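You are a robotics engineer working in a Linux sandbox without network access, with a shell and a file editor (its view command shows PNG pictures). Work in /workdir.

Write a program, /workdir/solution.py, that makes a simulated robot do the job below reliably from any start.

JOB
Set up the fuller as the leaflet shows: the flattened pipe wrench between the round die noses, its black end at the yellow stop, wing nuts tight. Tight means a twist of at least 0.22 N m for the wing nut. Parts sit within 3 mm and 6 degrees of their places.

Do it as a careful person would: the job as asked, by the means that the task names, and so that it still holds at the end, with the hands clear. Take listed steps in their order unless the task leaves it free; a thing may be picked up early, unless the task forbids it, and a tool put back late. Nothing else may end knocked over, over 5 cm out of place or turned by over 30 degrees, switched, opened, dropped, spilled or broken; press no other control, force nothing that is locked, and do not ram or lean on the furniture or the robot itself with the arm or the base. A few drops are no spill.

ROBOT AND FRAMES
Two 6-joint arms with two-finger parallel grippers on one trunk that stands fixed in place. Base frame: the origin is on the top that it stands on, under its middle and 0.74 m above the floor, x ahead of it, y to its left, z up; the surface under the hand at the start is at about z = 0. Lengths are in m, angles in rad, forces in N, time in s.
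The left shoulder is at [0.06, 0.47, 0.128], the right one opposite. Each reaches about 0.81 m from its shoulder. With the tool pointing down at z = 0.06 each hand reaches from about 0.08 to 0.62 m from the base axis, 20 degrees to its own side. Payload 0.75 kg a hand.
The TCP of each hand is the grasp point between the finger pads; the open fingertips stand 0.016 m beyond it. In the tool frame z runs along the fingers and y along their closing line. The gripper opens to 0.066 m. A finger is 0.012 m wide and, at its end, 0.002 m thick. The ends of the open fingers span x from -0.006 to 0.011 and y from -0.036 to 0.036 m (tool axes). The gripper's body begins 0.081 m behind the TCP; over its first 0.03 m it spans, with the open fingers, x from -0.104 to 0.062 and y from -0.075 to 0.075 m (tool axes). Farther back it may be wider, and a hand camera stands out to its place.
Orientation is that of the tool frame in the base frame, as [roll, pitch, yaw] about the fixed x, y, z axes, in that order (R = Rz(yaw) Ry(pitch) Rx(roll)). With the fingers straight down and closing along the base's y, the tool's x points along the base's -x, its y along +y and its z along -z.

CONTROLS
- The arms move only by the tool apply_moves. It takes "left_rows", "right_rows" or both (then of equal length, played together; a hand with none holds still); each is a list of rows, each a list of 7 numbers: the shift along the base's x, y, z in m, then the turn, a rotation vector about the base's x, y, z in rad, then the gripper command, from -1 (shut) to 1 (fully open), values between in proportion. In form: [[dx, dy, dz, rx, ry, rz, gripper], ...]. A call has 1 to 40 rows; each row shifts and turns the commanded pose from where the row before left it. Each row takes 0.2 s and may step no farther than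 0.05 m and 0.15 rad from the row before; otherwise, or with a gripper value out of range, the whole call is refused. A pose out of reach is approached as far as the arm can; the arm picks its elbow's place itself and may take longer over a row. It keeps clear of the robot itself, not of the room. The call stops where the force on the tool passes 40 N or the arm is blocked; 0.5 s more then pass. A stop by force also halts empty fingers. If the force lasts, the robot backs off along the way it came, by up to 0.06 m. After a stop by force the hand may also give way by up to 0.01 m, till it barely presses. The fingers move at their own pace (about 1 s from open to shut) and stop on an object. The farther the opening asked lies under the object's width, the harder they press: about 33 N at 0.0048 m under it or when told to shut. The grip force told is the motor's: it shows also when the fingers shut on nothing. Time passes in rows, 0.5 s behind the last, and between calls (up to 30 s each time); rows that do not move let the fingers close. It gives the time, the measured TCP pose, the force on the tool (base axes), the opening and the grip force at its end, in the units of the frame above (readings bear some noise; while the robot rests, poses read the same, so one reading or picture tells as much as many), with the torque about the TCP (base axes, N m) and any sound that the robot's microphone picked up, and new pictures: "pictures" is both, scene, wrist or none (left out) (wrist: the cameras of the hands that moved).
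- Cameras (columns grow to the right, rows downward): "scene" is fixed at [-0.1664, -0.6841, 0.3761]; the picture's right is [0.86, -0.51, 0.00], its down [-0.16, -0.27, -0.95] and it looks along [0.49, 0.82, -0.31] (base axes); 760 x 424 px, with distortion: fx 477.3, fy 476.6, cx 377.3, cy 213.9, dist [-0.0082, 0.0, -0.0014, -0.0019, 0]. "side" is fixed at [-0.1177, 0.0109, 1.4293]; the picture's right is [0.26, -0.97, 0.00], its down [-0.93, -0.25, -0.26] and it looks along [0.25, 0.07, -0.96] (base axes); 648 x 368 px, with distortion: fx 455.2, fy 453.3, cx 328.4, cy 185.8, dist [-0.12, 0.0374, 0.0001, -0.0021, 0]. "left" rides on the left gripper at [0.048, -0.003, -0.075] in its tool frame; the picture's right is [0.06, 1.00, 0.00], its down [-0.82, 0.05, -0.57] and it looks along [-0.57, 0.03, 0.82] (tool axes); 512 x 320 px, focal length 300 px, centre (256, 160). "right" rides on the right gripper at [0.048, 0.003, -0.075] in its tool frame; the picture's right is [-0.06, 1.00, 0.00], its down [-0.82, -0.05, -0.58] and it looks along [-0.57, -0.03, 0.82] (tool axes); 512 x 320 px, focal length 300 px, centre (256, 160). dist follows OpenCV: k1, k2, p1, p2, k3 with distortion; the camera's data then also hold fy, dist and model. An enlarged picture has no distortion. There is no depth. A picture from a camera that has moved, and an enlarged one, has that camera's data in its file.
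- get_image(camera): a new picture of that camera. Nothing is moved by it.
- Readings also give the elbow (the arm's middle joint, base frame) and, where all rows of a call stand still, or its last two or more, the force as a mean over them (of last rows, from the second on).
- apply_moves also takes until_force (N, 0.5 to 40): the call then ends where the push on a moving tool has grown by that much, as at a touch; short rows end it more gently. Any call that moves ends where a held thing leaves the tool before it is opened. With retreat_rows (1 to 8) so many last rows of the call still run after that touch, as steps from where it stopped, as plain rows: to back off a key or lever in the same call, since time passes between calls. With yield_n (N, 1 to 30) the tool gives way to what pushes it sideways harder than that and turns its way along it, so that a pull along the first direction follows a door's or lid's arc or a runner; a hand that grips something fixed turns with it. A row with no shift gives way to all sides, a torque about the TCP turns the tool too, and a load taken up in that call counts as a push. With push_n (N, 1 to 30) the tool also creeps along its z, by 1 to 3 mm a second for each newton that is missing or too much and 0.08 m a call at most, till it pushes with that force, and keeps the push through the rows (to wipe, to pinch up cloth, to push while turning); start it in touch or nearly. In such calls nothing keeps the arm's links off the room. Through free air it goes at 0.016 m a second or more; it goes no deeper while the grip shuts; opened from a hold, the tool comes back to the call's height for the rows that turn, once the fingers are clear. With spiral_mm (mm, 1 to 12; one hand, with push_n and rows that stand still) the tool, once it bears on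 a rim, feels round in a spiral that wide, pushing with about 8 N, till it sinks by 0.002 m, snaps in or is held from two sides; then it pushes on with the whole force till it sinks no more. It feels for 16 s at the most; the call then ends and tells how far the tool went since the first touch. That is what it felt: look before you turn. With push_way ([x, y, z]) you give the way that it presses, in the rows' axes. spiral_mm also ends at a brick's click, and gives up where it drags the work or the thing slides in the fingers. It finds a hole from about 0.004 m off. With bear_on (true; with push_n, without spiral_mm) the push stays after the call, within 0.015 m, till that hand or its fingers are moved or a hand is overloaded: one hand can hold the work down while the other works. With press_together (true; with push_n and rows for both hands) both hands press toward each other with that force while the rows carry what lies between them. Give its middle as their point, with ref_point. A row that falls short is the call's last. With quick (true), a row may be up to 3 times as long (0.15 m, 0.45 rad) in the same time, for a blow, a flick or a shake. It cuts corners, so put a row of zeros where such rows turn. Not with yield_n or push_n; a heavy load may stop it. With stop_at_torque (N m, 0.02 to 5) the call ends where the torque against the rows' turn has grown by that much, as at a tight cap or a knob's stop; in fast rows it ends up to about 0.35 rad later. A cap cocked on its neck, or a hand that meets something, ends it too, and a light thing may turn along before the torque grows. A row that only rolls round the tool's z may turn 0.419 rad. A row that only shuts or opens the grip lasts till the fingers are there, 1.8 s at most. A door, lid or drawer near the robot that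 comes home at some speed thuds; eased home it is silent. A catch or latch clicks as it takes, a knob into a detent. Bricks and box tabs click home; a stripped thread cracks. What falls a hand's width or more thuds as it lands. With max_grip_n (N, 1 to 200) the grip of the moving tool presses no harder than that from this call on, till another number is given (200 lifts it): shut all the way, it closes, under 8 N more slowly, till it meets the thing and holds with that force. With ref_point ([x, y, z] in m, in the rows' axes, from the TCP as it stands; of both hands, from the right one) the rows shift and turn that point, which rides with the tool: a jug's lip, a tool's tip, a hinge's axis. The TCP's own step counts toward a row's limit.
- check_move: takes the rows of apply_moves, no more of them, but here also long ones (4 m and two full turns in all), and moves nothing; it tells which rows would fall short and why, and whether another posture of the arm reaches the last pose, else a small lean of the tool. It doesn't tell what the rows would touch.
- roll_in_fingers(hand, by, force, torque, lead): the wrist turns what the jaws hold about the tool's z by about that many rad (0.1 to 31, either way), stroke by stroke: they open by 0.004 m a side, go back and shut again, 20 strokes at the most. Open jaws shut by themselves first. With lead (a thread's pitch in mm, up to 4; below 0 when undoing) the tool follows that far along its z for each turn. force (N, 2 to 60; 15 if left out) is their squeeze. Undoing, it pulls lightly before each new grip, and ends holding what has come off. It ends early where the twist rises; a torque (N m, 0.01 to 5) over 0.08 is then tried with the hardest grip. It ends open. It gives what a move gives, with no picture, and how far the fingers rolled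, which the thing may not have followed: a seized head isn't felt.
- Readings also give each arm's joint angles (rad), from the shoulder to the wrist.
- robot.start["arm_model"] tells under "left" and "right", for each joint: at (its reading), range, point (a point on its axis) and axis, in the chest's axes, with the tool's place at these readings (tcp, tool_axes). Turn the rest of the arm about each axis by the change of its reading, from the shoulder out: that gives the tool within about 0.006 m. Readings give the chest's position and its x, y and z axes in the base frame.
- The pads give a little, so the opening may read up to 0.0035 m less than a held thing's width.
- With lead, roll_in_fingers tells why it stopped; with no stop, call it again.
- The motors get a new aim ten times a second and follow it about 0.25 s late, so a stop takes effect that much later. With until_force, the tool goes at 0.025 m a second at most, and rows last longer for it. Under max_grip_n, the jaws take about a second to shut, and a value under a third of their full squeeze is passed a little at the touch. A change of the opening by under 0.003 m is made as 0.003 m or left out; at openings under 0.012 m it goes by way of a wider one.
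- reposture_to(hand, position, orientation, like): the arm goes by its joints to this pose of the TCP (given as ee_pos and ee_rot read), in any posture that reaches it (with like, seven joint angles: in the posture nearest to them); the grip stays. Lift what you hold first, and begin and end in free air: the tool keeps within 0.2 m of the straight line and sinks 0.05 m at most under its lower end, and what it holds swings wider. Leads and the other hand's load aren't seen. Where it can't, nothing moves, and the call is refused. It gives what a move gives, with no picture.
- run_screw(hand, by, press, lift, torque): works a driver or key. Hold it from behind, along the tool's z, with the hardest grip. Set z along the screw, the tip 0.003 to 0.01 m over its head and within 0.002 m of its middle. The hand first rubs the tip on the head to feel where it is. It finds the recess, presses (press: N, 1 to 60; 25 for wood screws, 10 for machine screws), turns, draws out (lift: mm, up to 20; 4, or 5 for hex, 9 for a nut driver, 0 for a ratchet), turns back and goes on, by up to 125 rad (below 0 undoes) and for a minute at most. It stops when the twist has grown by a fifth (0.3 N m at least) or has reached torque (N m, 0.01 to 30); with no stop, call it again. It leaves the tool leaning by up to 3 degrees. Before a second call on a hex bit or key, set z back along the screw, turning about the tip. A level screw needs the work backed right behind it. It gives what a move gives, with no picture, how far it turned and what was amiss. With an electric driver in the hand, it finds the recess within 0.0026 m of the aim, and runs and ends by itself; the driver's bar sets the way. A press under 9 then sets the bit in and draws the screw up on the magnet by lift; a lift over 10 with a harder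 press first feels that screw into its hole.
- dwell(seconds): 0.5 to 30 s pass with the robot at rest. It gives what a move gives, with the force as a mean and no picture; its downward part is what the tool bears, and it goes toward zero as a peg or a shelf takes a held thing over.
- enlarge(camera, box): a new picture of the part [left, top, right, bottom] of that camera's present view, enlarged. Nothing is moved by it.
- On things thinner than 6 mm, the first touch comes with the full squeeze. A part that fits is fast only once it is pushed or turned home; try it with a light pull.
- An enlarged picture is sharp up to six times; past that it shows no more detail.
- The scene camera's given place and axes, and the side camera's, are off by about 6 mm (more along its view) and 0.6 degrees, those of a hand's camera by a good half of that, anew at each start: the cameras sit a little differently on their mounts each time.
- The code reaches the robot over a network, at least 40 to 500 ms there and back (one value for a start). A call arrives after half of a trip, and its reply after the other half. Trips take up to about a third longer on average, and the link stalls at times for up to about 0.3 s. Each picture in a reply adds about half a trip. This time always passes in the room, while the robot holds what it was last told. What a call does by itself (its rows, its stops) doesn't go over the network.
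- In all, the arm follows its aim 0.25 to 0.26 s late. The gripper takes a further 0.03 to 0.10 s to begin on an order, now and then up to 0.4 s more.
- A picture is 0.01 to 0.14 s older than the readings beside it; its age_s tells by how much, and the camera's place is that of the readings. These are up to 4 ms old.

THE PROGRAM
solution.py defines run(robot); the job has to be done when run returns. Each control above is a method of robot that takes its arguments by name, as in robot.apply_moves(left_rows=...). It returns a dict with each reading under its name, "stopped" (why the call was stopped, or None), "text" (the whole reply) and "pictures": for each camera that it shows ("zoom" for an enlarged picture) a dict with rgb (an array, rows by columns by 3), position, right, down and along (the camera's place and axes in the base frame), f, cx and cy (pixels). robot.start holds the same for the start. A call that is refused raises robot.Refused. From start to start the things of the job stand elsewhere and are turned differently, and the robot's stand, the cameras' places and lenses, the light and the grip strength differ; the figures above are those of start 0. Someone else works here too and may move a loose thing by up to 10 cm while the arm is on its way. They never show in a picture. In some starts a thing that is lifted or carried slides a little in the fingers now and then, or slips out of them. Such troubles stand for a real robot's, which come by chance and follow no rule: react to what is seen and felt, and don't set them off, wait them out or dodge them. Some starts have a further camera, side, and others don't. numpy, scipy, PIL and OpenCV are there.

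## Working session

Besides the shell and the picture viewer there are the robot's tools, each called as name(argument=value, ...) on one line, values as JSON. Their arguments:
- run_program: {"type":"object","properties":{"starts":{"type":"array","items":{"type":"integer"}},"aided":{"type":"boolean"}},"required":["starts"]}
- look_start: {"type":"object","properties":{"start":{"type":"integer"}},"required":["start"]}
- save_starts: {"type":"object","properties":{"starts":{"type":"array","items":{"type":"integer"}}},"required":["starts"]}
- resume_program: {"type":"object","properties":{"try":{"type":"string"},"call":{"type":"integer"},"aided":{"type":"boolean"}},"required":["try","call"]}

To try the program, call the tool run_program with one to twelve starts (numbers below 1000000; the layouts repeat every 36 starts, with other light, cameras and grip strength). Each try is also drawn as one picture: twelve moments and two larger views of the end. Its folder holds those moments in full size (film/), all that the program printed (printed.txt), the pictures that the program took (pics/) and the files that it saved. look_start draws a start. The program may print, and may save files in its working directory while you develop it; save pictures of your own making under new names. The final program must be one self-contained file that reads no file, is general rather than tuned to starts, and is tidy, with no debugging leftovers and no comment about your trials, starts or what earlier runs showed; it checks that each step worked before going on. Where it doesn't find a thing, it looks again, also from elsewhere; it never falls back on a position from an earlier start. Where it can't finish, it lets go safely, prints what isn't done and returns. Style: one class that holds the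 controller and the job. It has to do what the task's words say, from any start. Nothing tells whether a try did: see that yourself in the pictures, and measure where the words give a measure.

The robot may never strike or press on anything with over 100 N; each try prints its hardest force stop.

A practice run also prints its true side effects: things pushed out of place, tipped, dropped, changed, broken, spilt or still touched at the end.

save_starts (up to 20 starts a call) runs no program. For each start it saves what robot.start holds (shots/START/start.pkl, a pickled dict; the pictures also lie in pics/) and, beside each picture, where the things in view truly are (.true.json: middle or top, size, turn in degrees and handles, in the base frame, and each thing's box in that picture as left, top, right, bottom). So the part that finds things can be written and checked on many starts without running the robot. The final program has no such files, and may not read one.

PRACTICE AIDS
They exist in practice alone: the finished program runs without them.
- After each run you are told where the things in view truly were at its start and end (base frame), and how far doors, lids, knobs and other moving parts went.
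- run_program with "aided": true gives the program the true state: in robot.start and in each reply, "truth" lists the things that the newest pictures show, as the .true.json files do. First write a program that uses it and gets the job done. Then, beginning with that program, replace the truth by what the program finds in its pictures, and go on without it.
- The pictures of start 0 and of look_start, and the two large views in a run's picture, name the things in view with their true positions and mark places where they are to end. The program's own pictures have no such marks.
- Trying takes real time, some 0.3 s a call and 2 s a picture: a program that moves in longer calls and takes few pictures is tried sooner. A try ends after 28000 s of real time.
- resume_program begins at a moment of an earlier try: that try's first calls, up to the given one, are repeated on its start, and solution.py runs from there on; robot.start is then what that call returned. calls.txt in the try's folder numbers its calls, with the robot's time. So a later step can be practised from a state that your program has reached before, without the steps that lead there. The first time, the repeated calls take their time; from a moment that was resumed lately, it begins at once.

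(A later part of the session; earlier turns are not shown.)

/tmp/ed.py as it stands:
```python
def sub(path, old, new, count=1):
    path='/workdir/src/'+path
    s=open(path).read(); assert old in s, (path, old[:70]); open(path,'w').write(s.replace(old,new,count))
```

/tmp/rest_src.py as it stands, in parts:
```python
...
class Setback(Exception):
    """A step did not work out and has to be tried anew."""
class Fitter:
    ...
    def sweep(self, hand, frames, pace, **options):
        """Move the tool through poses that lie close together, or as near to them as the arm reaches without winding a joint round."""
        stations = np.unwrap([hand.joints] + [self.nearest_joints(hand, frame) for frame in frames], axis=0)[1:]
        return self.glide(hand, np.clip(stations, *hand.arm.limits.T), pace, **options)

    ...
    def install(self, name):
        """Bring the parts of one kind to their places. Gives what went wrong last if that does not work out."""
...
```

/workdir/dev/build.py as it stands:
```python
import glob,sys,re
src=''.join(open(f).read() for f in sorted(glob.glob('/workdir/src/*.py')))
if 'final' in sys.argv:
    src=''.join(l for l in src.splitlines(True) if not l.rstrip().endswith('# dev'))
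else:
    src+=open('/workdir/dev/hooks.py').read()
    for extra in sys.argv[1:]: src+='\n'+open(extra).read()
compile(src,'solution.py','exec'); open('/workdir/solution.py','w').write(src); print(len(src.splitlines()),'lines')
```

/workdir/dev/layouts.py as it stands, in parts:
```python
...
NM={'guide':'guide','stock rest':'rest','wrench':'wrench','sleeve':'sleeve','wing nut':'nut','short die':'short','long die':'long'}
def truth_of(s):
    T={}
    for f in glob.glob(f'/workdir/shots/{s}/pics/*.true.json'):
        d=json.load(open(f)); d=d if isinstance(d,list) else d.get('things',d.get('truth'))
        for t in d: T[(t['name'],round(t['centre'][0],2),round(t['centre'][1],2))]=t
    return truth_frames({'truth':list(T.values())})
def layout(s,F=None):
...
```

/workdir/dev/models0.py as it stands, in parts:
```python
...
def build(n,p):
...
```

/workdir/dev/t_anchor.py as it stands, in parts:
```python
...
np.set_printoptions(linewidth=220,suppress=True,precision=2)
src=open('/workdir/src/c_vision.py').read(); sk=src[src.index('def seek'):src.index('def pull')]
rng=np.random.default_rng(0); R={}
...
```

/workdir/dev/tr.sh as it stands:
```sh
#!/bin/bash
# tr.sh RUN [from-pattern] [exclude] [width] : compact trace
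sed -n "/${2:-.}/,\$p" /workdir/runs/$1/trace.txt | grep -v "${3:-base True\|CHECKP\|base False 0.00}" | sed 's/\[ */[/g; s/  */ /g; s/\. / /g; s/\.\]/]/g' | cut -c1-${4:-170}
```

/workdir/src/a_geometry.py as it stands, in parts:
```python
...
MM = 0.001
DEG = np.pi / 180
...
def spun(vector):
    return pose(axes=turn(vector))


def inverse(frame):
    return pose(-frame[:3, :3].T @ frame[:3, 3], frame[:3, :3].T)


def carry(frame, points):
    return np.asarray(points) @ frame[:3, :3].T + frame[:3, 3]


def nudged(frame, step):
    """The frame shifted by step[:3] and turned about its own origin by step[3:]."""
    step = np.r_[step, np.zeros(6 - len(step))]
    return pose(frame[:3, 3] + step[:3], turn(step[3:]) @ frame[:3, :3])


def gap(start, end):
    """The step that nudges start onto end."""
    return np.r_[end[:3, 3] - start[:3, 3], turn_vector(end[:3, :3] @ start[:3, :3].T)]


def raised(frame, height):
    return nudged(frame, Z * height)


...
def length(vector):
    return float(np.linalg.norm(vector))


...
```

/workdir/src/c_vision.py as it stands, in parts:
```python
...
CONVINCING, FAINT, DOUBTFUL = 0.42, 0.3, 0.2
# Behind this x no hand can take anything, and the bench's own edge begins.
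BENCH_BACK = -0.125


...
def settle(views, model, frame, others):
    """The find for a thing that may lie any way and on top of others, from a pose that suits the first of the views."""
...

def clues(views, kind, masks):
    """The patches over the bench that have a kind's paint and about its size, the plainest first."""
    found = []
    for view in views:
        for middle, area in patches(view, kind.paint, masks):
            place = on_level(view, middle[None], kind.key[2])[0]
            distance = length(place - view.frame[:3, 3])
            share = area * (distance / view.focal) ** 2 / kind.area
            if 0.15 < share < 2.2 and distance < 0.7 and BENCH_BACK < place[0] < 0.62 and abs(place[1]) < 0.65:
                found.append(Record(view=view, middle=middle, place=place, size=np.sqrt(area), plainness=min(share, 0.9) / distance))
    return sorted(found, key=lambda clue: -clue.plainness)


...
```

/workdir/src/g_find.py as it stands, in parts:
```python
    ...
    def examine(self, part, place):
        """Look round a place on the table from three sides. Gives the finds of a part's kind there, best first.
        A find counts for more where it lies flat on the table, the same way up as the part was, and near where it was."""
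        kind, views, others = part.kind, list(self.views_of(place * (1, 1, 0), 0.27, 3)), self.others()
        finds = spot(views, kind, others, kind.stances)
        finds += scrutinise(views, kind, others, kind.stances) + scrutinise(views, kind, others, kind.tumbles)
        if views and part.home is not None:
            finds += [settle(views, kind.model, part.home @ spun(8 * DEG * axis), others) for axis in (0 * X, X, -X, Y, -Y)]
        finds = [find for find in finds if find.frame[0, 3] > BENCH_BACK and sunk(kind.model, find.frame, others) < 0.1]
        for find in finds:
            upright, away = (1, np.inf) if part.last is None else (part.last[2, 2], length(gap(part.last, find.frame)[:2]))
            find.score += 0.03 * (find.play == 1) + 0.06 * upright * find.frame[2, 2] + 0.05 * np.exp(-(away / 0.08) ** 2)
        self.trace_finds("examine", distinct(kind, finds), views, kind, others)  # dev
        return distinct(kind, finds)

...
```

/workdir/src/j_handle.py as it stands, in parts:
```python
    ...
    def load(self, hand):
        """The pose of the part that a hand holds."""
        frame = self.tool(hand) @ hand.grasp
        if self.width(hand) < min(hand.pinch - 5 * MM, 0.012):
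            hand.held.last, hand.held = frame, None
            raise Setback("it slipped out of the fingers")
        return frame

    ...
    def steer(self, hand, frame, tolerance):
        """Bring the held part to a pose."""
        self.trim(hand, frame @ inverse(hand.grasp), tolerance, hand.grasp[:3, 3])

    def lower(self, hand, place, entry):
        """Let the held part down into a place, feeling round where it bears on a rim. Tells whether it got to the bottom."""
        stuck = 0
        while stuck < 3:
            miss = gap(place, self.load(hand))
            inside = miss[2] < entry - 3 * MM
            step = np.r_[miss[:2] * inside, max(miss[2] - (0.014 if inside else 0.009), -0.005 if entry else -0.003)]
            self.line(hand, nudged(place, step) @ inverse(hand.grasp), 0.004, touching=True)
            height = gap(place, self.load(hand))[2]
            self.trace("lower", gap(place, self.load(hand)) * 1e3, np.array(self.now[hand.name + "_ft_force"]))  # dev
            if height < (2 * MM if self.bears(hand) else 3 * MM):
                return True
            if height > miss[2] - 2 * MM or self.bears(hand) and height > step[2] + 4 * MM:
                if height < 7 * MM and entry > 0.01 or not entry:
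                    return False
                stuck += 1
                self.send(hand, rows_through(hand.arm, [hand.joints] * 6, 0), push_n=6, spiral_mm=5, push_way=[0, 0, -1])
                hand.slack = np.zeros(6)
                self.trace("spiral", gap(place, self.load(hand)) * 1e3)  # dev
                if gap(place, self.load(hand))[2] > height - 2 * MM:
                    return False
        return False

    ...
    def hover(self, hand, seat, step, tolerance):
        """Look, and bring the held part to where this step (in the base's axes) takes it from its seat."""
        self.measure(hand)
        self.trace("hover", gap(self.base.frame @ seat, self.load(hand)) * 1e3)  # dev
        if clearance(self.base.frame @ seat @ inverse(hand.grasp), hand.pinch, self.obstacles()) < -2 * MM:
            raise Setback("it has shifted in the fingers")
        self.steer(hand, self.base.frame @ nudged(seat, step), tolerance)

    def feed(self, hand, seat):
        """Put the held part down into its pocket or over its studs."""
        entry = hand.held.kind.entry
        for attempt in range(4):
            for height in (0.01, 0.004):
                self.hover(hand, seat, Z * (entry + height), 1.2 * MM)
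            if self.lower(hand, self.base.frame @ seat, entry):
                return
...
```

```bash
cd /workdir; cp -r src /tmp/src_bak8; python3 - <<'E'
exec(open('/tmp/ed.py').read())
sub('j_handle.py','''        self.steer(hand, self.base.frame @ nudged(seat, step), tolerance)

    def feed(self, hand, seat):
        """Put the held part down into its pocket or over its studs."""
        entry = hand.held.kind.entry
        for attempt in range(4):
            for height in (0.01, 0.004):
                self.hover(hand, seat, Z * (entry + height), 1.2 * MM)
            if self.lower''','''        target = self.base.frame @ nudged(seat, step)
        self.steer(hand, target, tolerance)
        if length(gap(target, self.load(hand))[:2]) > 5 * MM:
            raise Setback("the hand does not get it over its place")

    def corner_first(self, hand, seat):
        """Start the long die into its slot cocked: one corner in, that side up against the slot's end, then upright.
        Pinched by its faces it would swing in the fingers if it met the rim squarely."""
        def step(aside, depth, cock):
            return np.r_[0, hand.side * aside * MM, hand.held.kind.entry - depth * MM, -hand.side * cock * DEG, 0, 0]
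        for depth in (-12, -6):
            self.hover(hand, seat, step(-2.5, depth, 7), 1.2 * MM)
        way = [step(*stage) for stage in ((-2.5, 1.5, 7), (2.5, 2, 7), (2, 7, 6), (0.5, 10, 2), (0, 14, 0))]
        self.sweep(hand, [self.base.frame @ nudged(seat, one) @ inverse(hand.grasp) for one in way], 0.002, touching=True)
        self.trace("cocked", gap(self.base.frame @ seat, self.load(hand)) * 1e3, np.array(self.now[hand.name + "_ft_force"]))  # dev

    def feed(self, hand, seat):
        """Put the held part down into its pocket or over its studs."""
        entry = hand.held.kind.entry
        for attempt in range(4):
            if hand.held.name == "long die" and hand.pinch < 0.02:
                self.corner_first(hand, seat)
            else:
                for height in (0.01, 0.004):
                    self.hover(hand, seat, Z * (entry + height), 1.2 * MM)
            if self.lower''')
sub('j_handle.py','''            miss = gap(place, self.load(hand))
            inside = miss[2] < entry - 3 * MM
''','''            miss = gap(place, self.load(hand))
            if entry and length(miss[:2]) > 8 * MM:
                return False
            inside = miss[2] < entry - 3 * MM
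''')
sub('g_find.py','''        if views and part.home is not None:
            finds += [settle(views, kind.model, part.home @ spun(8 * DEG * axis), others) for axis in (0 * X, X, -X, Y, -Y)]
        finds = [find for find in finds if find.frame[0, 3] > BENCH_BACK and sunk''','''        nests = [raised(self.base.frame @ goal, share * kind.entry) for goal in kind.goals for share in (0, 0.6)]
        for nest in nests + [part.home] if views and part.home is not None else ():
            for axis in (0 * X, X, -X, Y, -Y) if length(nest[:2, 3] - place[:2]) < 0.15 or nest is part.home else ():
                finds.append(settle(views, kind.model, nest @ spun((8 if nest is part.home else 14) * DEG * axis), others))
        finds = [find for find in finds if on_bench(carry(find.frame, kind.model.middle)) and sunk''')
sub('c_vision.py','''# Behind this x no hand can take anything, and the bench's own edge begins.
BENCH_BACK = -0.125
''','')
sub('c_vision.py','''def clues(views, kind, masks):''','''def on_bench(place):
    """Whether a loose part could be at this place: clear of the bench's edges and of the arms' feet and their shadows."""
    x, y = place[0], abs(place[1])
    return -0.125 < x < 0.62 and y < (0.65 if x > 0.2 else 0.47) and np.hypot(x - 0.05, y - 0.48) > 0.15


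def clues(views, kind, masks):''')
sub('c_vision.py','''BENCH_BACK < place[0] < 0.62 and abs(place[1]) < 0.65:''','''on_bench(place):''')
E
python3 dev/layouts.py 2>/dev/null | head -0; python3 - <<'E'
exec(open('/workdir/dev/layouts.py').read().split("if __name__")[0])
E
python3 dev/build.py; python3 - <<'E'
exec(open('/workdir/dev/layouts.py').read().split("if __name__")[0])
far=[];B={}
for s in range(36):
    for n,T in truth_of(s):
        if n in NM.values():
            x,y=T[0,3],abs(T[1,3]); far.append((round(float(np.hypot(x-.05,y-.48)),3),s,n,round(float(x),2),round(float(T[1,3]),2),bool(on_bench(T[:3,3]))))
    F=layout(s)
    if F: B.setdefault(tuple(float(v) for v in F.base.frame[:2,3].round(2)),[]).append(s)
print(sorted(far)[:8]); print([f for f in far if not f[-1] or abs(f[4])>0.44 and f[3]<0.26]); print(B)
E
for s in 216 226 230; do grep -m1 "CHECKPOINT long die" runs/041_start$s/trace.txt; done
```

```text
1908 lines
[(0.147, 2, 'nut', 0.2, -0.46, False), (0.148, 27, 'nut', 0.08, -0.34, False), (0.154, 32, 'nut', 0.13, -0.35, True), (0.155, 8, 'wrench', 0.2, 0.49, True), (0.155, 13, 'sleeve', 0.14, -0.35, True), (0.162, 26, 'sleeve', 0.12, -0.33, True), (0.164, 5, 'nut', 0.15, -0.35, True), (0.164, 9, 'sleeve', 0.21, -0.47, True)]
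[(0.183, 1, 'sleeve', 0.23, -0.51, True), (0.147, 2, 'nut', 0.2, -0.46, False), (0.155, 8, 'wrench', 0.2, 0.49, True), (0.164, 9, 'sleeve', 0.21, -0.47, True), (0.178, 21, 'sleeve', 0.23, -0.48, True), (0.148, 27, 'nut', 0.08, -0.34, False)]
{(0.33, 0.13): [0, 17], (0.28, -0.02): [1, 3, 5, 18, 21, 27], (0.33, -0.07): [2, 7, 12], (0.33, 0.03): [4, 11, 19, 20, 22, 24, 25, 26, 28, 29, 31, 32, 33, 34, 35], (0.33, -0.02): [6, 9, 13], (0.33, 0.08): [8, 14, 15], (0.28, 0.08): [10, 23, 30], (0.28, 0.03): [16]}
844 1162s CHECKPOINT long die
788 1626s CHECKPOINT long die
597 980s CHECKPOINT long die
```

```bash
cd /workdir; python3 - <<'E'
exec(open('/tmp/ed.py').read())
sub('c_vision.py','''y < (0.65 if x > 0.2 else 0.47) and np.hypot(x - 0.05, y - 0.48) > 0.15''','''y < (0.65 if x > 0.16 else 0.5) and np.hypot(x - 0.05, y - 0.48) > 0.12''')
E
cat > dev/res.sh <<'E'
#!/bin/bash
# res.sh RUN CALL KIND [MAXCALLS] : build a resumed install
cat > /tmp/x_res.py <<F
RESUME='/workdir/runs/$1/c$(printf %04d $2).pkl'
MAX_CALLS=${4:-250}
def EXPERIMENT(F):
    print(F.install('$3'))
F
python3 /workdir/dev/build.py /tmp/x_res.py $5
E
chmod +x dev/res.sh; dev/res.sh 041_start226 788 "long die"
```

```text
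1913 lines
```

resume_program(try="041_start226", call=788)

```text
start 226: the program ran to its end; ended at 1682 s after 35 calls; force stops 0; side effects: none; picture: runs/042_start226/film.png
truly, at the start (base frame, m): short round-nosed die middle [0.25, -0.2, 0.021], turned -90.0 degrees; stock rest middle [0.102, 0.133, 0.023], turned 110.0 degrees; flattened pipe wrench middle [0.289, 0.341, 0.008], turned -70.0 degrees; die guide middle [0.336, 0.539, 0.013], turned -153.0 degrees; long round-nosed die middle [0.32, -0.28, 0.036], turned -90.0 degrees; spacer sleeve middle [0.201, -0.03, 0.027], turned 33.0 degrees; spacer sleeve middle [0.28, 0.247, 0.027], turned -102.0 degrees; wing nut middle [0.096, -0.189, 0.012], turned -116.0 degrees; wing nut middle [0.134, -0.285, 0.012], turned -100.0 degrees; long flat die middle [0.32, -0.2, 0.036], turned -90.0 degrees; short flat die middle [0.25, -0.28, 0.021], turned -90.0 degrees; leaflet middle [0.52, -0.034, 0.133], turned -89.0 degrees
truly, at the end (base frame, m): short round-nosed die middle [0.28, 0.08, 0.029], turned 90.0 degrees; stock rest middle [0.18, 0.08, 0.035], turned 90.0 degrees; flattened pipe wrench middle [0.217, 0.069, 0.054], turned -90.0 degrees; die guide middle [0.28, 0.079, 0.079], turned 90.0 degrees; long round-nosed die middle [0.28, 0.08, 0.085], turned -90.0 degrees; spacer sleeve middle [0.28, 0.155, 0.039], turned -14.0 degrees; spacer sleeve middle [0.28, 0.005, 0.039], turned -114.0 degrees; wing nut middle [0.28, 0.155, 0.09], turned 146.0 degrees; wing nut middle [0.28, 0.005, 0.09], turned 146.0 degrees; leaflet middle [0.52, -0.034, 0.133], turned -89.0 degrees; long flat die middle [0.32, -0.2, 0.036], turned -90.0 degrees; short flat die middle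 [0.25, -0.28, 0.021], turned -90.0 degrees; work gloves middle [0.611, 0.567, 0.013], turned -90.0 degrees
None
```

```bash
cd /workdir; bash dev/tr.sh 042_start226 . "base True\|CHECKP\|base False 0.00\|refused\|sight" 150 | head -40
```

```text
5 1632s LEG long die right 5.58 True 14.00 20.00 start 0.37 lean 0 
16 1648s grip long die [0.4 0 -0.5 2.2 4.3 0.7] 13.60 14.00
18 1650s held long die 0.64 0.69 0.64 [-0.7 -0.5 -0.2 6.1 0.9 -1.6]
22 1658s held long die 0.68 0.75 0.68 [-0.4 -0.1 0 1.9 -2.5 -0.6]
22 1658s hover [-1 1.6 59.2 -1.3 -3.8 4.5]
25 1662s held long die 0.76 0.80 0.76 [-0.2 -0 0.2 0.3 -4.6 0.2]
25 1662s hover [-0.2 2.5 50.5 129.5 -0.7 -1.3]
29 1673s cocked [-0.1 -1.2 23.1 -2.7 2 -2.9] [-6.1 -14.8 -7.2]
30 1674s lower [0.1 -0.7 12.8 0.1 -0.9 -0.4] [3.3 6.3 0.5]
31 1676s lower [0.5 -0.5 -0.6 -3 -2.5 3.3] [1.7 2.7 0.2]
31 1676s seated [0.5 -0.5 -0.6 -3 -2.5 3.3]
35 1682s SITS long die 0.65 0.66 off 0.9 0.65 [0 -0 -0.8 3.8 5.1 -6 ]
35 1682s END cpu 3.23
```

```bash
cd /workdir; dev/res.sh 041_start216 844 "long die"
```

```text
1913 lines
```

resume_program(try="041_start216", call=844)

```text
start 216: the program ran to its end; ended at 1467 s after 140 calls; force stops 1, the hardest at 40 N; side effects: none; picture: runs/043_start216/film.png
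truly, at the start (base frame, m): short round-nosed die middle [0.3, -0.15, 0.021], turned -90.0 degrees; stock rest middle [0.381, 0.301, 0.023], turned -128.0 degrees; flattened pipe wrench middle [0.28, 0.525, 0.008], turned 69.0 degrees; die guide middle [0.302, 0.399, 0.013], turned 1.0 degrees; long round-nosed die middle [0.37, -0.23, 0.036], turned -90.0 degrees; spacer sleeve middle [0.092, 0.064, 0.027], turned 73.0 degrees; spacer sleeve middle [0.202, 0.048, 0.027], turned 167.0 degrees; wing nut middle [0.151, -0.098, 0.012], turned -108.0 degrees; wing nut middle [0.088, -0.249, 0.012], turned 37.0 degrees; long flat die middle [0.37, -0.15, 0.036], turned -90.0 degrees; short flat die middle [0.3, -0.23, 0.021], turned -90.0 degrees; leaflet middle [0.592, 0.094, 0.133], turned -70.0 degrees
truly, at the end (base frame, m): short round-nosed die middle [0.33, 0.129, 0.029], turned 90.0 degrees; stock rest middle [0.23, 0.13, 0.035], turned -90.0 degrees; flattened pipe wrench middle [0.267, 0.12, 0.054], turned -90.0 degrees; die guide middle [0.331, 0.129, 0.079], turned 90.0 degrees; long round-nosed die middle [0.33, 0.129, 0.085], turned 90.0 degrees; spacer sleeve middle [0.329, 0.055, 0.039], turned -89.0 degrees; spacer sleeve middle [0.33, 0.206, 0.039], turned -164.0 degrees; wing nut middle [0.33, 0.055, 0.09], turned -32.0 degrees; wing nut middle [0.33, 0.205, 0.09], turned 147.0 degrees; leaflet middle [0.592, 0.094, 0.133], turned -70.0 degrees; short flat die middle [0.3, -0.23, 0.021], turned -90.0 degrees; long flat die middle [0.37, -0.15, 0.036], turned -90.0 degrees
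None
```

```bash
cd /workdir; bash dev/tr.sh 043_start216 . "base True\|CHECKP\|base False 0.00\|refused\|sight" 150 | head -40
```

```text
5 1166s LEG long die right 7.40 True 14.00 40.00 start 0.89 lean 0 
16 1179s grip long die [0.7 -0.5 -0.2 3.6 -6.1 1.2] 13.70 14.00
18 1181s held long die 0.69 0.71 0.69 [-0.7 -0 -0.1 0.2 -0.9 -0.7]
23 1194s held long die 0.42 0.69 SLID 0.69 [-2.4 0 1.1 -0.9 -23.2 0.7]
23 1194s hover [1 -3.1 55.2 -39.2 5 3.1]
28 1200s held long die 0.60 0.64 0.60 [-0 0 0 -0.5 -0.2 0.4]
28 1200s hover [0.5 2.5 51.6 118.8 -3.4 -1.2]
33 1209s cocked [1.3 2.3 37.5 25.9 -8.6 -3.8] [-8.2 -12.9 -0.8]
34 1210s lower [1.2 2.1 37.6 15.7 -5.4 3 ] [-7.6 -13.7 -4 ]
35 1228s spiral [2.6 12.8 36 46.3 -22.8 -10.1]
35 1228s RETRY
37 1230s held long die 0.50 0.63 SLID 0.63 [3.8 0 1.8 0.8 73 -0.2]
37 1230s hover [-3.5 13.7 40.2 86.3 -8.3 -5 ]
42 1234s held long die 0.68 0.69 0.68 [0.1 -0 -0 -0.1 0.5 0.3]
42 1234s hover [-0.4 2.7 50.7 122.1 2 0.6]
47 1244s cocked [0.1 0.5 37.1 19.3 -5.5 -4.2] [-8.8 -15.5 -5.9]
48 1245s lower [-0.1 1.9 40.1 16.4 -12.5 -5.4] [-7.7 -13.3 -5.5]
49 1263s spiral [2.5 11.7 35.4 60.1 -31.3 -22 ]
49 1263s RETRY
51 1265s held long die 0.35 0.52 SLID 0.52 [4.2 -0 1.8 0.5 81.1 -1 ]
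51 1265s hover [-3.7 14.4 40.4 111.6 -24.3 -15.7]
56 1270s held long die 0.74 0.75 0.74 [0.1 -0 -0 0.3 0.4 -0.8]
56 1270s hover [-1 1.5 48.6 119.1 2.9 2.9]
59 1277s cocked [0.5 0.3 36 23.7 -3.3 -1.7] [-8.2 -15.9 -4.4]
60 1279s lower [1.3 0.9 36.2 19.7 -8.2 -1.4] [-8.1 -14.9 -4.9]
61 1296s spiral [2.5 2.3 31.8 41 -17 -10.5]
62 1297s lower [2.9 10.7 33.4 39.3 -7.1 -9.1] [-6.3 -16.3 13.9]
63 1314s spiral [2.9 11.6 33 4.5 -0.9 -25.1]
63 1314s RETRY
65 1316s held long die 0.42 0.72 SLID 0.72 [5.8 -0 -0.3 0 100.8 0.5]
65 1316s hover [0.1 14.4 36.2 69.3 7.8 -28.3]
70 1321s held long die 0.77 0.79 0.77 [0.1 -0 0 -0.1 0.9 0.4]
70 1321s hover [-0.4 2.1 49 120.7 -0.4 1.2]
72 1328s cocked [-0.8 -0 36.4 17.3 -5.3 -3.5] [-9.2 -18 -7.2]
73 1329s lower [-1.1 -0 37.7 15.3 -1.5 -0.5] [-10.2 -17 -6.7]
74 1346s spiral [0.9 -3 30.7 42.8 -19.3 -29.4]
75 1348s lower [2.2 -0.8 31.5 26.2 -3.9 -8.6] [-7.6 -18.6 11.8]
76 1364s spiral [2.5 4.2 32.6 10.8 -0.3 -0.5]
76 1364s RETRY
77 1366s SETBACK it does not go in
```

```bash
cd /workdir; ls; wc -l src/*.py; cat dev/build.py | head -60
```

```text
dev
pics
runs
shots
solution.py
src
start0
   199 src/a_geometry.py
   101 src/b_models.py
   376 src/c_vision.py
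   102 src/d_arm.py
    60 src/e_parts.py
   114 src/f_core.py
   173 src/g_find.py
   169 src/h_move.py
   152 src/i_plan.py
   390 src/j_handle.py
     4 src/z_run.py
  1840 total
import glob,sys,re
src=''.join(open(f).read() for f in sorted(glob.glob('/workdir/src/*.py')))
if 'final' in sys.argv:
    src=''.join(l for l in src.splitlines(True) if not l.rstrip().endswith('# dev'))
else:
    src+=open('/workdir/dev/hooks.py').read()
    for extra in sys.argv[1:]: src+='\n'+open(extra).read()
compile(src,'solution.py','exec'); open('/workdir/solution.py','w').write(src); print(len(src.splitlines()),'lines')
```

```bash
cd /workdir; cat src/j_handle.py
```

```text
    # ------------------------------------------------------------ taking and placing

    def pick(self, part, leg, rise):
        hand, grasp, grip = leg.hand, leg.grasp, leg.start.grip
        part.frame = planned = leg.start.frame
        self.travel(hand, self.nearest_joints(hand, backed(planned @ grip, 0.07), 0.6))
        for distance, reach, least in ((0.03, 40, FAINT), (0, 24, 0.22), (0, 15, 0.17)):
            if not self.sight(part, self.look(hand), reach, least * (0.6 if part.examined else 1)):
                raise self.lost(part, "it is not where it was")
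            if length(gap(planned, part.frame) * (1, 1, 0, 0, 0, 0.08)) > 0.025:
                raise Setback("it has moved")
            if distance == 0 and hand.opening != leg.start.opening:
                self.set_opening(hand, leg.start.opening)
            self.trim(hand, backed(part.frame @ grip, distance), 3 * MM if distance else 1.5 * MM)
        miss = gap(np.eye(4), inverse(raised(part.frame @ grip, -leg.start.lift)) @ self.tool(hand) @ pose(PAD)) - np.r_[PAD, 0, 0, 0]
        if length(miss[[0, 2]]) > 5 * MM:
            self.trace("short", miss * 1e3)  # dev
            self.shunned.append(planned @ grip)
            raise Setback("the hand does not get to it")
        self.set_opening(hand, 0)
        self.trace("grip", part.name, miss * 1e3, self.width(hand) * 1e3, grasp.width * 1e3)  # dev
        if abs(self.width(hand) - grasp.width + 1.5 * MM) > 4 * MM:
            self.set_opening(hand, leg.start.opening)
            raise self.lost(part, "the fingers did not close on it")
        hand.grasp = inverse(grasp.frame @ nudged(pose(PAD), miss * (1, 0, 1, 0, 1, 0)) @ pose(-PAD))
        hand.held, hand.pinch, hand.roll_play = part, self.width(hand), 0.7 * part.play + abs(leg.start.lean) / 2
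        part.home, part.frame, part.examined = part.frame, None, []
        self.line(hand, raised(self.tool(hand), rise), 0.007)

    def lost(self, part, why):
        part.last, part.frame = part.frame, None
        return Setback(why)

    def load(self, hand):
        """The pose of the part that a hand holds."""
        frame = self.tool(hand) @ hand.grasp
        if self.width(hand) < min(hand.pinch - 5 * MM, 0.012):
            hand.held.last, hand.held = frame, None
            raise Setback("it slipped out of the fingers")
        return frame

    def measure(self, hand):
        """See how the part sits in the fingers, and how the hand stands to the base. Tells whether the part showed plainly."""
        view, model = self.look(hand), hand.held.model
        expected, tool, others = self.load(hand), self.tool(hand), self.others()
        freedoms = np.c_[np.r_[tool[:3, :3], np.zeros((3, 3))], twists(tool[:3, :3].T, carry(tool, PAD), expected[:3, 3])]
        firm, loose = (np.linalg.inv(freedoms @ np.diag(np.r_[shift, 0.4 * MM, shift, hand.roll_play * DEG, angle, 0.7 * DEG] ** 2) @ freedoms.T)
                       for shift, angle in ((0.7 * MM, 0.7 * DEG), (4 * MM, 10 * DEG)))
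        pivoted = [tool @ pose(PAD) @ spun(Y * angle * DEG) @ pose(-PAD) @ hand.grasp for angle in (6, -6, 13, -13, 22, -22)]
        found = refit(view, model, expected, firm, loose, others, pivoted)
        self.snap(view, "held %s %s" % (hand.held.name, found.note), model, found.frame, others, found.support, gap(inverse(tool) @ expected, inverse(tool) @ found.frame))  # dev
        if found.support > 0.25:
            hand.grasp = inverse(tool) @ found.frame
        self.reanchor(view, [(model, self.load(hand))])
        return found.support > FAINT

    def reanchor(self, view, extra=()):
        others = self.others(self.base) + list(extra)
        before = self.tool(view.hand)  # dev
        anchored = self.anchor(view, others)
        self.snap(view, "base %s" % anchored, self.base.model, self.base.frame, others, getattr(view, "support", 0), gap(before, self.tool(view.hand)))  # dev
        return anchored

    def steer(self, hand, frame, tolerance):
        """Bring the held part to a pose."""
        self.trim(hand, frame @ inverse(hand.grasp), tolerance, hand.grasp[:3, 3])

    def lower(self, hand, place, entry):
        """Let the held part down into a place, feeling round where it bears on a rim. Tells whether it got to the bottom."""
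        stuck = 0
        while stuck < 3:
            miss = gap(place, self.load(hand))
            if entry and length(miss[:2]) > 8 * MM:
                return False
            inside = miss[2] < entry - 3 * MM
            step = np.r_[miss[:2] * inside, max(miss[2] - (0.014 if inside else 0.009), -0.005 if entry else -0.003)]
            self.line(hand, nudged(place, step) @ inverse(hand.grasp), 0.004, touching=True)
            height = gap(place, self.load(hand))[2]
            self.trace("lower", gap(place, self.load(hand)) * 1e3, np.array(self.now[hand.name + "_ft_force"]))  # dev
            if height < (2 * MM if self.bears(hand) else 3 * MM):
                return True
            if height > miss[2] - 2 * MM or self.bears(hand) and height > step[2] + 4 * MM:
                if height < 7 * MM and entry > 0.01 or not entry:
                    return False
                stuck += 1
                self.send(hand, rows_through(hand.arm, [hand.joints] * 6, 0), push_n=6, spiral_mm=5, push_way=[0, 0, -1])
                hand.slack = np.zeros(6)
                self.trace("spiral", gap(place, self.load(hand)) * 1e3)  # dev
                if gap(place, self.load(hand))[2] > height - 2 * MM:
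                    return False
        return False

    def let_go(self, hand, opening):
        part = hand.held
        part.frame, hand.held = self.load(hand), None
        self.set_opening(hand, opening)
        self.line(hand, backed(self.tool(hand), 0.045))
        self.set_opening(hand, OPEN)

    def set_down(self, hand, hold):
        """Stand the held part on the table."""
        part = hand.held
        self.travel(hand, self.nearest_joints(hand, raised(hold.frame, 0.02) @ inverse(hand.grasp), 0.603))
        self.measure(hand)
        self.steer(hand, raised(hold.frame, 0.005), 3 * MM)
        self.lower(hand, hold.frame, 0)
        self.let_go(hand, hold.opening)
        part.frame, part.floor, part.play = raised(part.frame, -lowest(part.model, part.frame)), 0.0, 1

    def hover(self, hand, seat, step, tolerance):
        """Look, and bring the held part to where this step (in the base's axes) takes it from its seat."""
        self.measure(hand)
        self.trace("hover", gap(self.base.frame @ seat, self.load(hand)) * 1e3)  # dev
        if clearance(self.base.frame @ seat @ inverse(hand.grasp), hand.pinch, self.obstacles()) < -2 * MM:
            raise Setback("it has shifted in the fingers")
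        target = self.base.frame @ nudged(seat, step)
        self.steer(hand, target, tolerance)
        if length(gap(target, self.load(hand))[:2]) > 5 * MM:
            raise Setback("the hand does not get it over its place")

    def corner_first(self, hand, seat):
        """Start the long die into its slot cocked: one corner in, that side up against the slot's end, then upright.
        Pinched by its faces it would swing in the fingers if it met the rim squarely."""
        def step(aside, depth, cock):
            return np.r_[0, hand.side * aside * MM, hand.held.kind.entry - depth * MM, -hand.side * cock * DEG, 0, 0]
        for depth in (-12, -6):
            self.hover(hand, seat, step(-2.5, depth, 7), 1.2 * MM)
        way = [step(*stage) for stage in ((-2.5, 1.5, 7), (2.5, 2, 7), (2, 7, 6), (0.5, 10, 2), (0, 14, 0))]
        self.sweep(hand, [self.base.frame @ nudged(seat, one) @ inverse(hand.grasp) for one in way], 0.002, touching=True)
        self.trace("cocked", gap(self.base.frame @ seat, self.load(hand)) * 1e3, np.array(self.now[hand.name + "_ft_force"]))  # dev

    def feed(self, hand, seat):
        """Put the held part down into its pocket or over its studs."""
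        entry = hand.held.kind.entry
        for attempt in range(4):
            if hand.held.name == "long die" and hand.pinch < 0.02:
                self.corner_first(hand, seat)
            else:
                for height in (0.01, 0.004):
                    self.hover(hand, seat, Z * (entry + height), 1.2 * MM)
            if self.lower(hand, self.base.frame @ seat, entry):
                return
            self.trace("RETRY")  # dev
            self.line(hand, raised(self.tool(hand), entry + 0.016 - gap(self.base.frame @ seat, self.load(hand))[2]), 0.006)
        raise Setback("it does not go in")

    def lay(self, hand, seat):
        """Lay the wrench into the rest: short of the stop and nose first, then up against the stop and down.
        The push slants, since an arm gives most the way that its waist swings it."""
        radius = (self.tool(hand)[:3, 3] - hand.arm.points[1]) @ self.base.frame[:3, :3]
        way = X - Y * np.clip(0.6 * radius[0] / radius[1], -0.35, 0.35)
        for short, height, dip, tolerance in ((4, 23, 0, 2), (3.3, 11.5, 2.5, 1.2), (1.3, 4.5, 1, 0.8)):
            if height * MM < gap(self.base.frame @ seat, self.load(hand))[2] + 8 * MM:
                self.hover(hand, seat, np.r_[(height * Z - short * way) * MM, 0, dip * DEG, 0], tolerance * MM)
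        pushed = [self.base.frame @ nudged(seat, (3.5 * way + height * Z) * MM) @ inverse(hand.grasp) for height in (4, 4, -2.5)]
        self.sweep(hand, pushed, 0.003, touching=True)

    def insert(self, hand, hold, goal):
        """Put the held part in its place on the base, and see that it sits there."""
        part, seat = hand.held, inverse(self.base.frame) @ hold.frame
        if apart(part.kind, hold.frame, self.load(hand)) > 0.015:
            self.travel(hand, self.nearest_joints(hand, raised(hold.frame, part.kind.entry + 0.02) @ inverse(hand.grasp), 0.603))
        (self.lay if part.name == "wrench" else self.feed)(hand, seat)
        self.trace("seated", gap(self.base.frame @ seat, self.load(hand)) * 1e3)  # dev
        self.let_go(hand, hold.opening)
        part.goal, part.seat, part.frame, part.leeway = goal, seat, self.base.frame @ seat, 1 if part.name == "wrench" else 3
        self.inspect(part, [self.look(hand)])

    def inspect(self, part, views=()):
        """See that a part sits at its seat, if need be from other sides. Where it does not, it counts as loose again."""
        found, points = None, 0.3 * part.model.corners + 0.35 * (part.model.corners.min(axis=0) + part.model.corners.max(axis=0))
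        for view in itertools.chain(views, self.views_of(carry(part.frame, part.model.middle), 0.2, 2)):
            self.reanchor(view)
            others = self.others(part)
            play = ([2 * MM] * 2, 0.5 * MM, [0.5 * DEG] * 2, 2 * DEG) if part.name == "wrench" else ([0.4 * MM] * 2, 2 * MM, [1 * DEG] * 3)
            found = refit(view, part.model, part.frame, spread_of(*play), spread_of([3 * MM] * 3, [5 * DEG] * 3), others, [raised(part.frame, 5 * MM)])
            spin = gap(part.frame, found.frame) * (0, 0, 0, 0, 0, len(part.kind.goals) > 1)
            offset = np.linalg.norm(carry(found.frame, points) - carry(nudged(part.frame, spin), points), axis=1).max()
            self.snap(view, "SITS %s %s off %.1f" % (part.name, found.note, offset * 1e3), part.model, found.frame, others, found.support, gap(part.frame, found.frame))  # dev
            if found.support > FAINT and offset < 2.3 * MM:
                part.seat = nudged(part.seat, spin)
                part.frame = self.base.frame @ part.seat
                return
        self.unseat(part, found.frame if found and found.support > FAINT else None)
        raise Setback("it does not sit in its place")

    def unseat(self, part, frame):
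        """Count a part as loose again: at this pose, or lost."""
        part.last, part.frame, part.goal, part.seat, part.leeway, part.tight = part.frame, frame, None, None, 1, False
        part.floor = lowest(part.model, part.last if frame is None else frame)

    # ------------------------------------------------------------ the wing nuts

    def watch_nut(self, hand, nut):
        """See how high a nut is on its stud and where its wings point."""
        view = self.look(hand)
        self.reanchor(view)
        prior, others = spread_of([0.3 * MM] * 2, 2 * MM, [0.5 * DEG] * 2, 30 * DEG), self.others(nut)
        found = max((fit(view, nut.model, nut.frame @ spun(Z * angle * DEG), nut.frame, prior, (8, 5, 3, 2, 2), others)
                     for angle in (0, 15, 30, 45, 60, -15, -30)), key=lambda one: one.support)
        self.snap(view, "nut %.1f" % (found.frame[2, 3] * 1e3), nut.model, found.frame, others, found.support, gap(nut.frame, found.frame))  # dev
        if found.support > 0.18:
            nut.seat = pose((*nut.goal[:2, 3], found.frame[2, 3]), heading(inverse(self.base.frame) @ found.frame)[:3, :3])
            nut.frame = self.base.frame @ nut.seat
        elif nut.seat[2, 3] > nut.goal[2, 3] - PITCH:
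            self.unseat(nut, None)
            raise Setback("the nut does not show on its stud")

    def swing(self, hand, nut, angle, sink=0.0, **options):
        """Turn the hand about a nut's stud, clockwise from above, and go down by sink. Tells whether it got all the way."""
        start = heading(pose(nut.frame[:3, 3], self.tool(hand)[:3, :3] @ NUT_GRIP[:3, :3].T))
        shares = np.linspace(0, 1, int(abs(angle) / 0.3) + 2)[1:]
        frames = [raised(start, -sink * min(4 * share, 1)) @ spun(-Z * angle * share) @ NUT_GRIP for share in shares]
        return self.sweep(hand, frames, 0.04, **options)

    def first_grip(self, hand, nut):
        """The one of the two grips on a nut's hub that leaves the wrist the most room to turn it."""
        grips = [nut.frame @ alike @ NUT_GRIP for alike in nut.kind.alike]
        return min(grips, key=lambda grip: abs(self.wound(hand, self.joints_for(hand, grip)) + 1.3))

    def wound(self, hand, joints=None):
        """How far the wrist is rolled, clockwise from above."""
        return -hand.side * (hand.joints if joints is None else joints)[5]

    def twist(self, hand):
        return self.now[hand.name + "_moment"][2]

    def tighten(self, nut):
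        """Run a nut down its stud by half turns, and tighten it."""
        hand = min(self.hands, key=lambda one: self.strain(one, self.first_grip(one, nut)))
        self.make_room(hand)
        self.travel(hand, self.nearest_joints(hand, backed(self.first_grip(hand, nut), 0.035)))
        frictions, heights = [], []
        while len(heights) < 5 or len(heights) < 20 and heights[-1] < heights[-5] - PITCH / 2:
            self.watch_nut(hand, nut)
            heights.append(nut.seat[2, 3] - NUT_SEAT)
            grip = self.first_grip(hand, nut)
            if abs(self.joints_for(hand, grip)[5] - hand.joints[5]) > 1:
                self.glide(hand, [np.r_[hand.joints[:5], self.joints_for(hand, grip)[5]]], 0.04)
            self.trim(hand, grip, 2 * MM)
            self.set_opening(hand, 0)
            before = self.wound(hand)
            free = self.swing(hand, nut, min(2.95 - before, np.pi), 6 * MM if heights[-1] > 7.5 * MM else PITCH / 2,
                              touching=True, stop_at_torque=TIGHTENING, quick=bool(2.2 * MM < heights[-1] < 7.5 * MM))
            if free:
                frictions.append(self.twist(hand))
            else:
                nut.tight = self.snug(hand, np.median(frictions or [0.3]))
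            turned = self.wound(hand) - before
            self.trace("stroke", len(heights), turned, free, self.twist(hand), self.width(hand) * 1e3, gap(grip, self.tool(hand))[:3] * 1e3)  # dev
            nut.seat = raised(nut.seat, -PITCH * turned / (2 * np.pi)) @ spun(-Z * turned)
            nut.frame = self.base.frame @ nut.seat
            self.set_opening(hand, OPEN)
            if not free:
                break
            self.swing(hand, nut, self.wound(hand, self.joints_for(hand, self.first_grip(hand, nut))) - self.wound(hand), -5 * MM, quick=True)
        self.line(hand, backed(self.tool(hand), 0.035))
        self.watch_nut(hand, nut)
        nut.tight = nut.tight and nut.seat[2, 3] < NUT_SEAT + 2 * MM
        if not nut.tight:
            raise Setback("the nut is not tight")

    def snug(self, hand, friction):
        """Turn on in small steps until the wrist bears the full twist, then ease off. Tells whether it did."""
        for step in range(12):
            self.trace("snug", self.twist(hand), friction, hand.joints[5])  # dev
            if self.twist(hand) > friction + TIGHTENING or self.wound(hand) > hand.arm.limits[5, 1]:
                break
            self.send(hand, [[0, 0, 0, *(0.04 * self.reading(hand)[:3, 2]).tolist(), -1]])
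        tight = self.twist(hand) > friction + TIGHTENING
        self.send(hand, [[0, 0, 0, *(-0.12 * self.reading(hand)[:3, 2]).tolist(), -1]])
        return tight

    # ------------------------------------------------------------ the job

    def shift(self, parts, goals, direct):
        """Take one of the parts one leg nearer to one of the goals."""
        starts = [(part, self.pickings(part, self.obstacles(part))) for part in parts]
        options = [(leg, part) for part, holds in starts for goal in goals for leg in self.plan(part, holds, goal, direct)]
        options += [(leg, part) for part, holds in starts if part.kind.towed and all(hold.cost > 6 for _, _, hold in holds) for leg in self.tows(part)]
        options.sort(key=lambda option: option[0].cost)
        leg, part = next((option for option in options[:40] if self.possible(option[0])), (None, None))
        if leg is None:
            raise self.lost(parts[0], "no hand can take it")
        self.trace("LEG", part.name, leg.hand.name, leg.cost, leg.goal is not None, leg.grasp.width * 1e3, np.degrees(np.arccos(-(leg.end.frame @ leg.grasp.frame)[2, 2].clip(-1, 1))), "start", leg.start.cost, "lean", leg.start.lean, "TOW" * leg.towed)  # dev
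        self.mishaps[leg.hand.name, leg.grasp.width, part.kind.paint] += 1
        only_askew = part.name == "wrench" and leg.goal is not None and length(gap(leg.end.frame, part.frame) * (1, 1, 3, 0.1, 0.1, 0.1)) < 0.012
        self.pick(part, leg, 1 * MM if leg.towed else 3 * MM if only_askew else 0.028 + part.kind.entry * (part.floor > 0.01))
        if leg.towed:
            self.line(leg.hand, leg.end.frame @ inverse(leg.hand.grasp), 0.007, touching=True)
            self.let_go(leg.hand, leg.end.opening)
        elif not self.measure(leg.hand) and part.play > 1:
            raise Setback("it sits askew in the fingers")
        elif leg.goal is None:
            self.set_down(leg.hand, leg.end)
        else:
            self.insert(leg.hand, leg.end, leg.goal)
        self.mishaps.clear()

    def in_the_way(self, kind, goal):
        """The loose parts of other kinds that stand at or under the place where a part is to go."""
        place = cKDTree(carry(self.base.frame @ goal, kind.model.skin)[:, :2])
        return [part for part in self.parts if part.kind is not kind and part.goal is None and part.frame is not None
                and place.query(carry(part.frame, part.model.skin)[:, :2])[0].min() < 0.014]

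    def recover(self):
        """After a setback, put down whatever is held, to be looked at afresh, and bring the open hands up."""
        for hand in self.hands:
            for way in (self.put_aside, self.put_straight_down):
                part = hand.held
                with suppress(Setback):
                    if part:
                        self.load(hand)
                        way(hand)
                        part.last, part.frame = part.frame, None
            if hand.opening < 0.01:
                self.set_opening(hand, self.width(hand) + 0.02)
            if self.tool(hand)[2, 3] < 0.14:
                self.line(hand, backed(self.tool(hand), 0.045))
            if hand.opening < OPEN:
                self.set_opening(hand, OPEN)

    def put_aside(self, hand):
        """Stand the held part on the nearest free spot that the hand can reach as it holds it."""
        kind, obstacles = hand.held.kind, self.obstacles()
        grasp = Record(frame=inverse(hand.grasp), width=hand.pinch)
        for lying in kind.stances:
            spots = itertools.islice(self.free_spots(kind, lying, [(hand, 0.48)], obstacles), 30)
            hold = min((self.hold(hand, kind, grasp, spot, 0.025, obstacles) for spot in spots), key=lambda one: one.cost)
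            if hold.cost < np.inf:
                return self.set_down(hand, hold)
        raise Setback("there is no room for it")

    def put_straight_down(self, hand):
        frame = self.load(hand)
        self.lower(hand, raised(frame, -lowest(hand.held.model, frame)), 0)
        self.let_go(hand, hand.pinch + 0.016)

    def advance(self, name):
        """Do the next thing that the parts of one kind need. Tells whether they are done."""
        kind, parts = self.kinds[name], [part for part in self.parts if part.name == name]
        goals = [goal for goal in kind.goals if not any(part.goal is goal for part in parts)]
        slack = [part for part in parts if name == "wing nut" and part.goal is not None and not part.tight]
        loose = [part for part in parts if part.goal is None]
        found = [part for part in loose if part.frame is not None]
        blockers = [part for goal in goals for part in self.in_the_way(kind, goal)]
        self.checkpoint(name)  # dev
        if slack:
            self.tighten(slack[0])
        elif len(found) < len(loose):
            self.search(next(part for part in loose if part.frame is None))
        elif blockers:
            self.shift(blockers[:1], blockers[0].kind.goals[:1], False)
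        elif loose:
            self.shift(found, goals, True)
        return not slack and not loose

    def install(self, name):
        """Bring the parts of one kind to their places. Gives what went wrong last if that does not work out."""
        trouble = "it takes too many moves"
        for attempt in range(8 + 6 * len(self.kinds[name].goals)):
            try:
                if self.advance(name):
                    return None
            except Setback as setback:
                trouble = str(setback)
                self.trace("SETBACK", setback)  # dev
                self.recover()
        return trouble

    def check_wrench(self):
        """Nothing holds the wrench in its place, so see that it still lies there, and push it back if not."""
        with suppress(Setback):
            self.inspect(next(part for part in self.parts if part.name == "wrench"))
        return self.install("wrench")

    def work(self):
        self.survey(self.parts)
        names = list(self.kinds)
        for index, name in enumerate(names):
            trouble = self.install(name) if self.base.frame is not None else "the base is nowhere to be seen"
            if not trouble and name in ("sleeve", "wing nut", "long die"):
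                trouble = self.check_wrench()
            if trouble:
                print(f"Not done: {', '.join(names[index:])} ({name}: {trouble}).")
                break
        for hand in self.hands:
            with suppress(Setback):
                self.park(hand)
```

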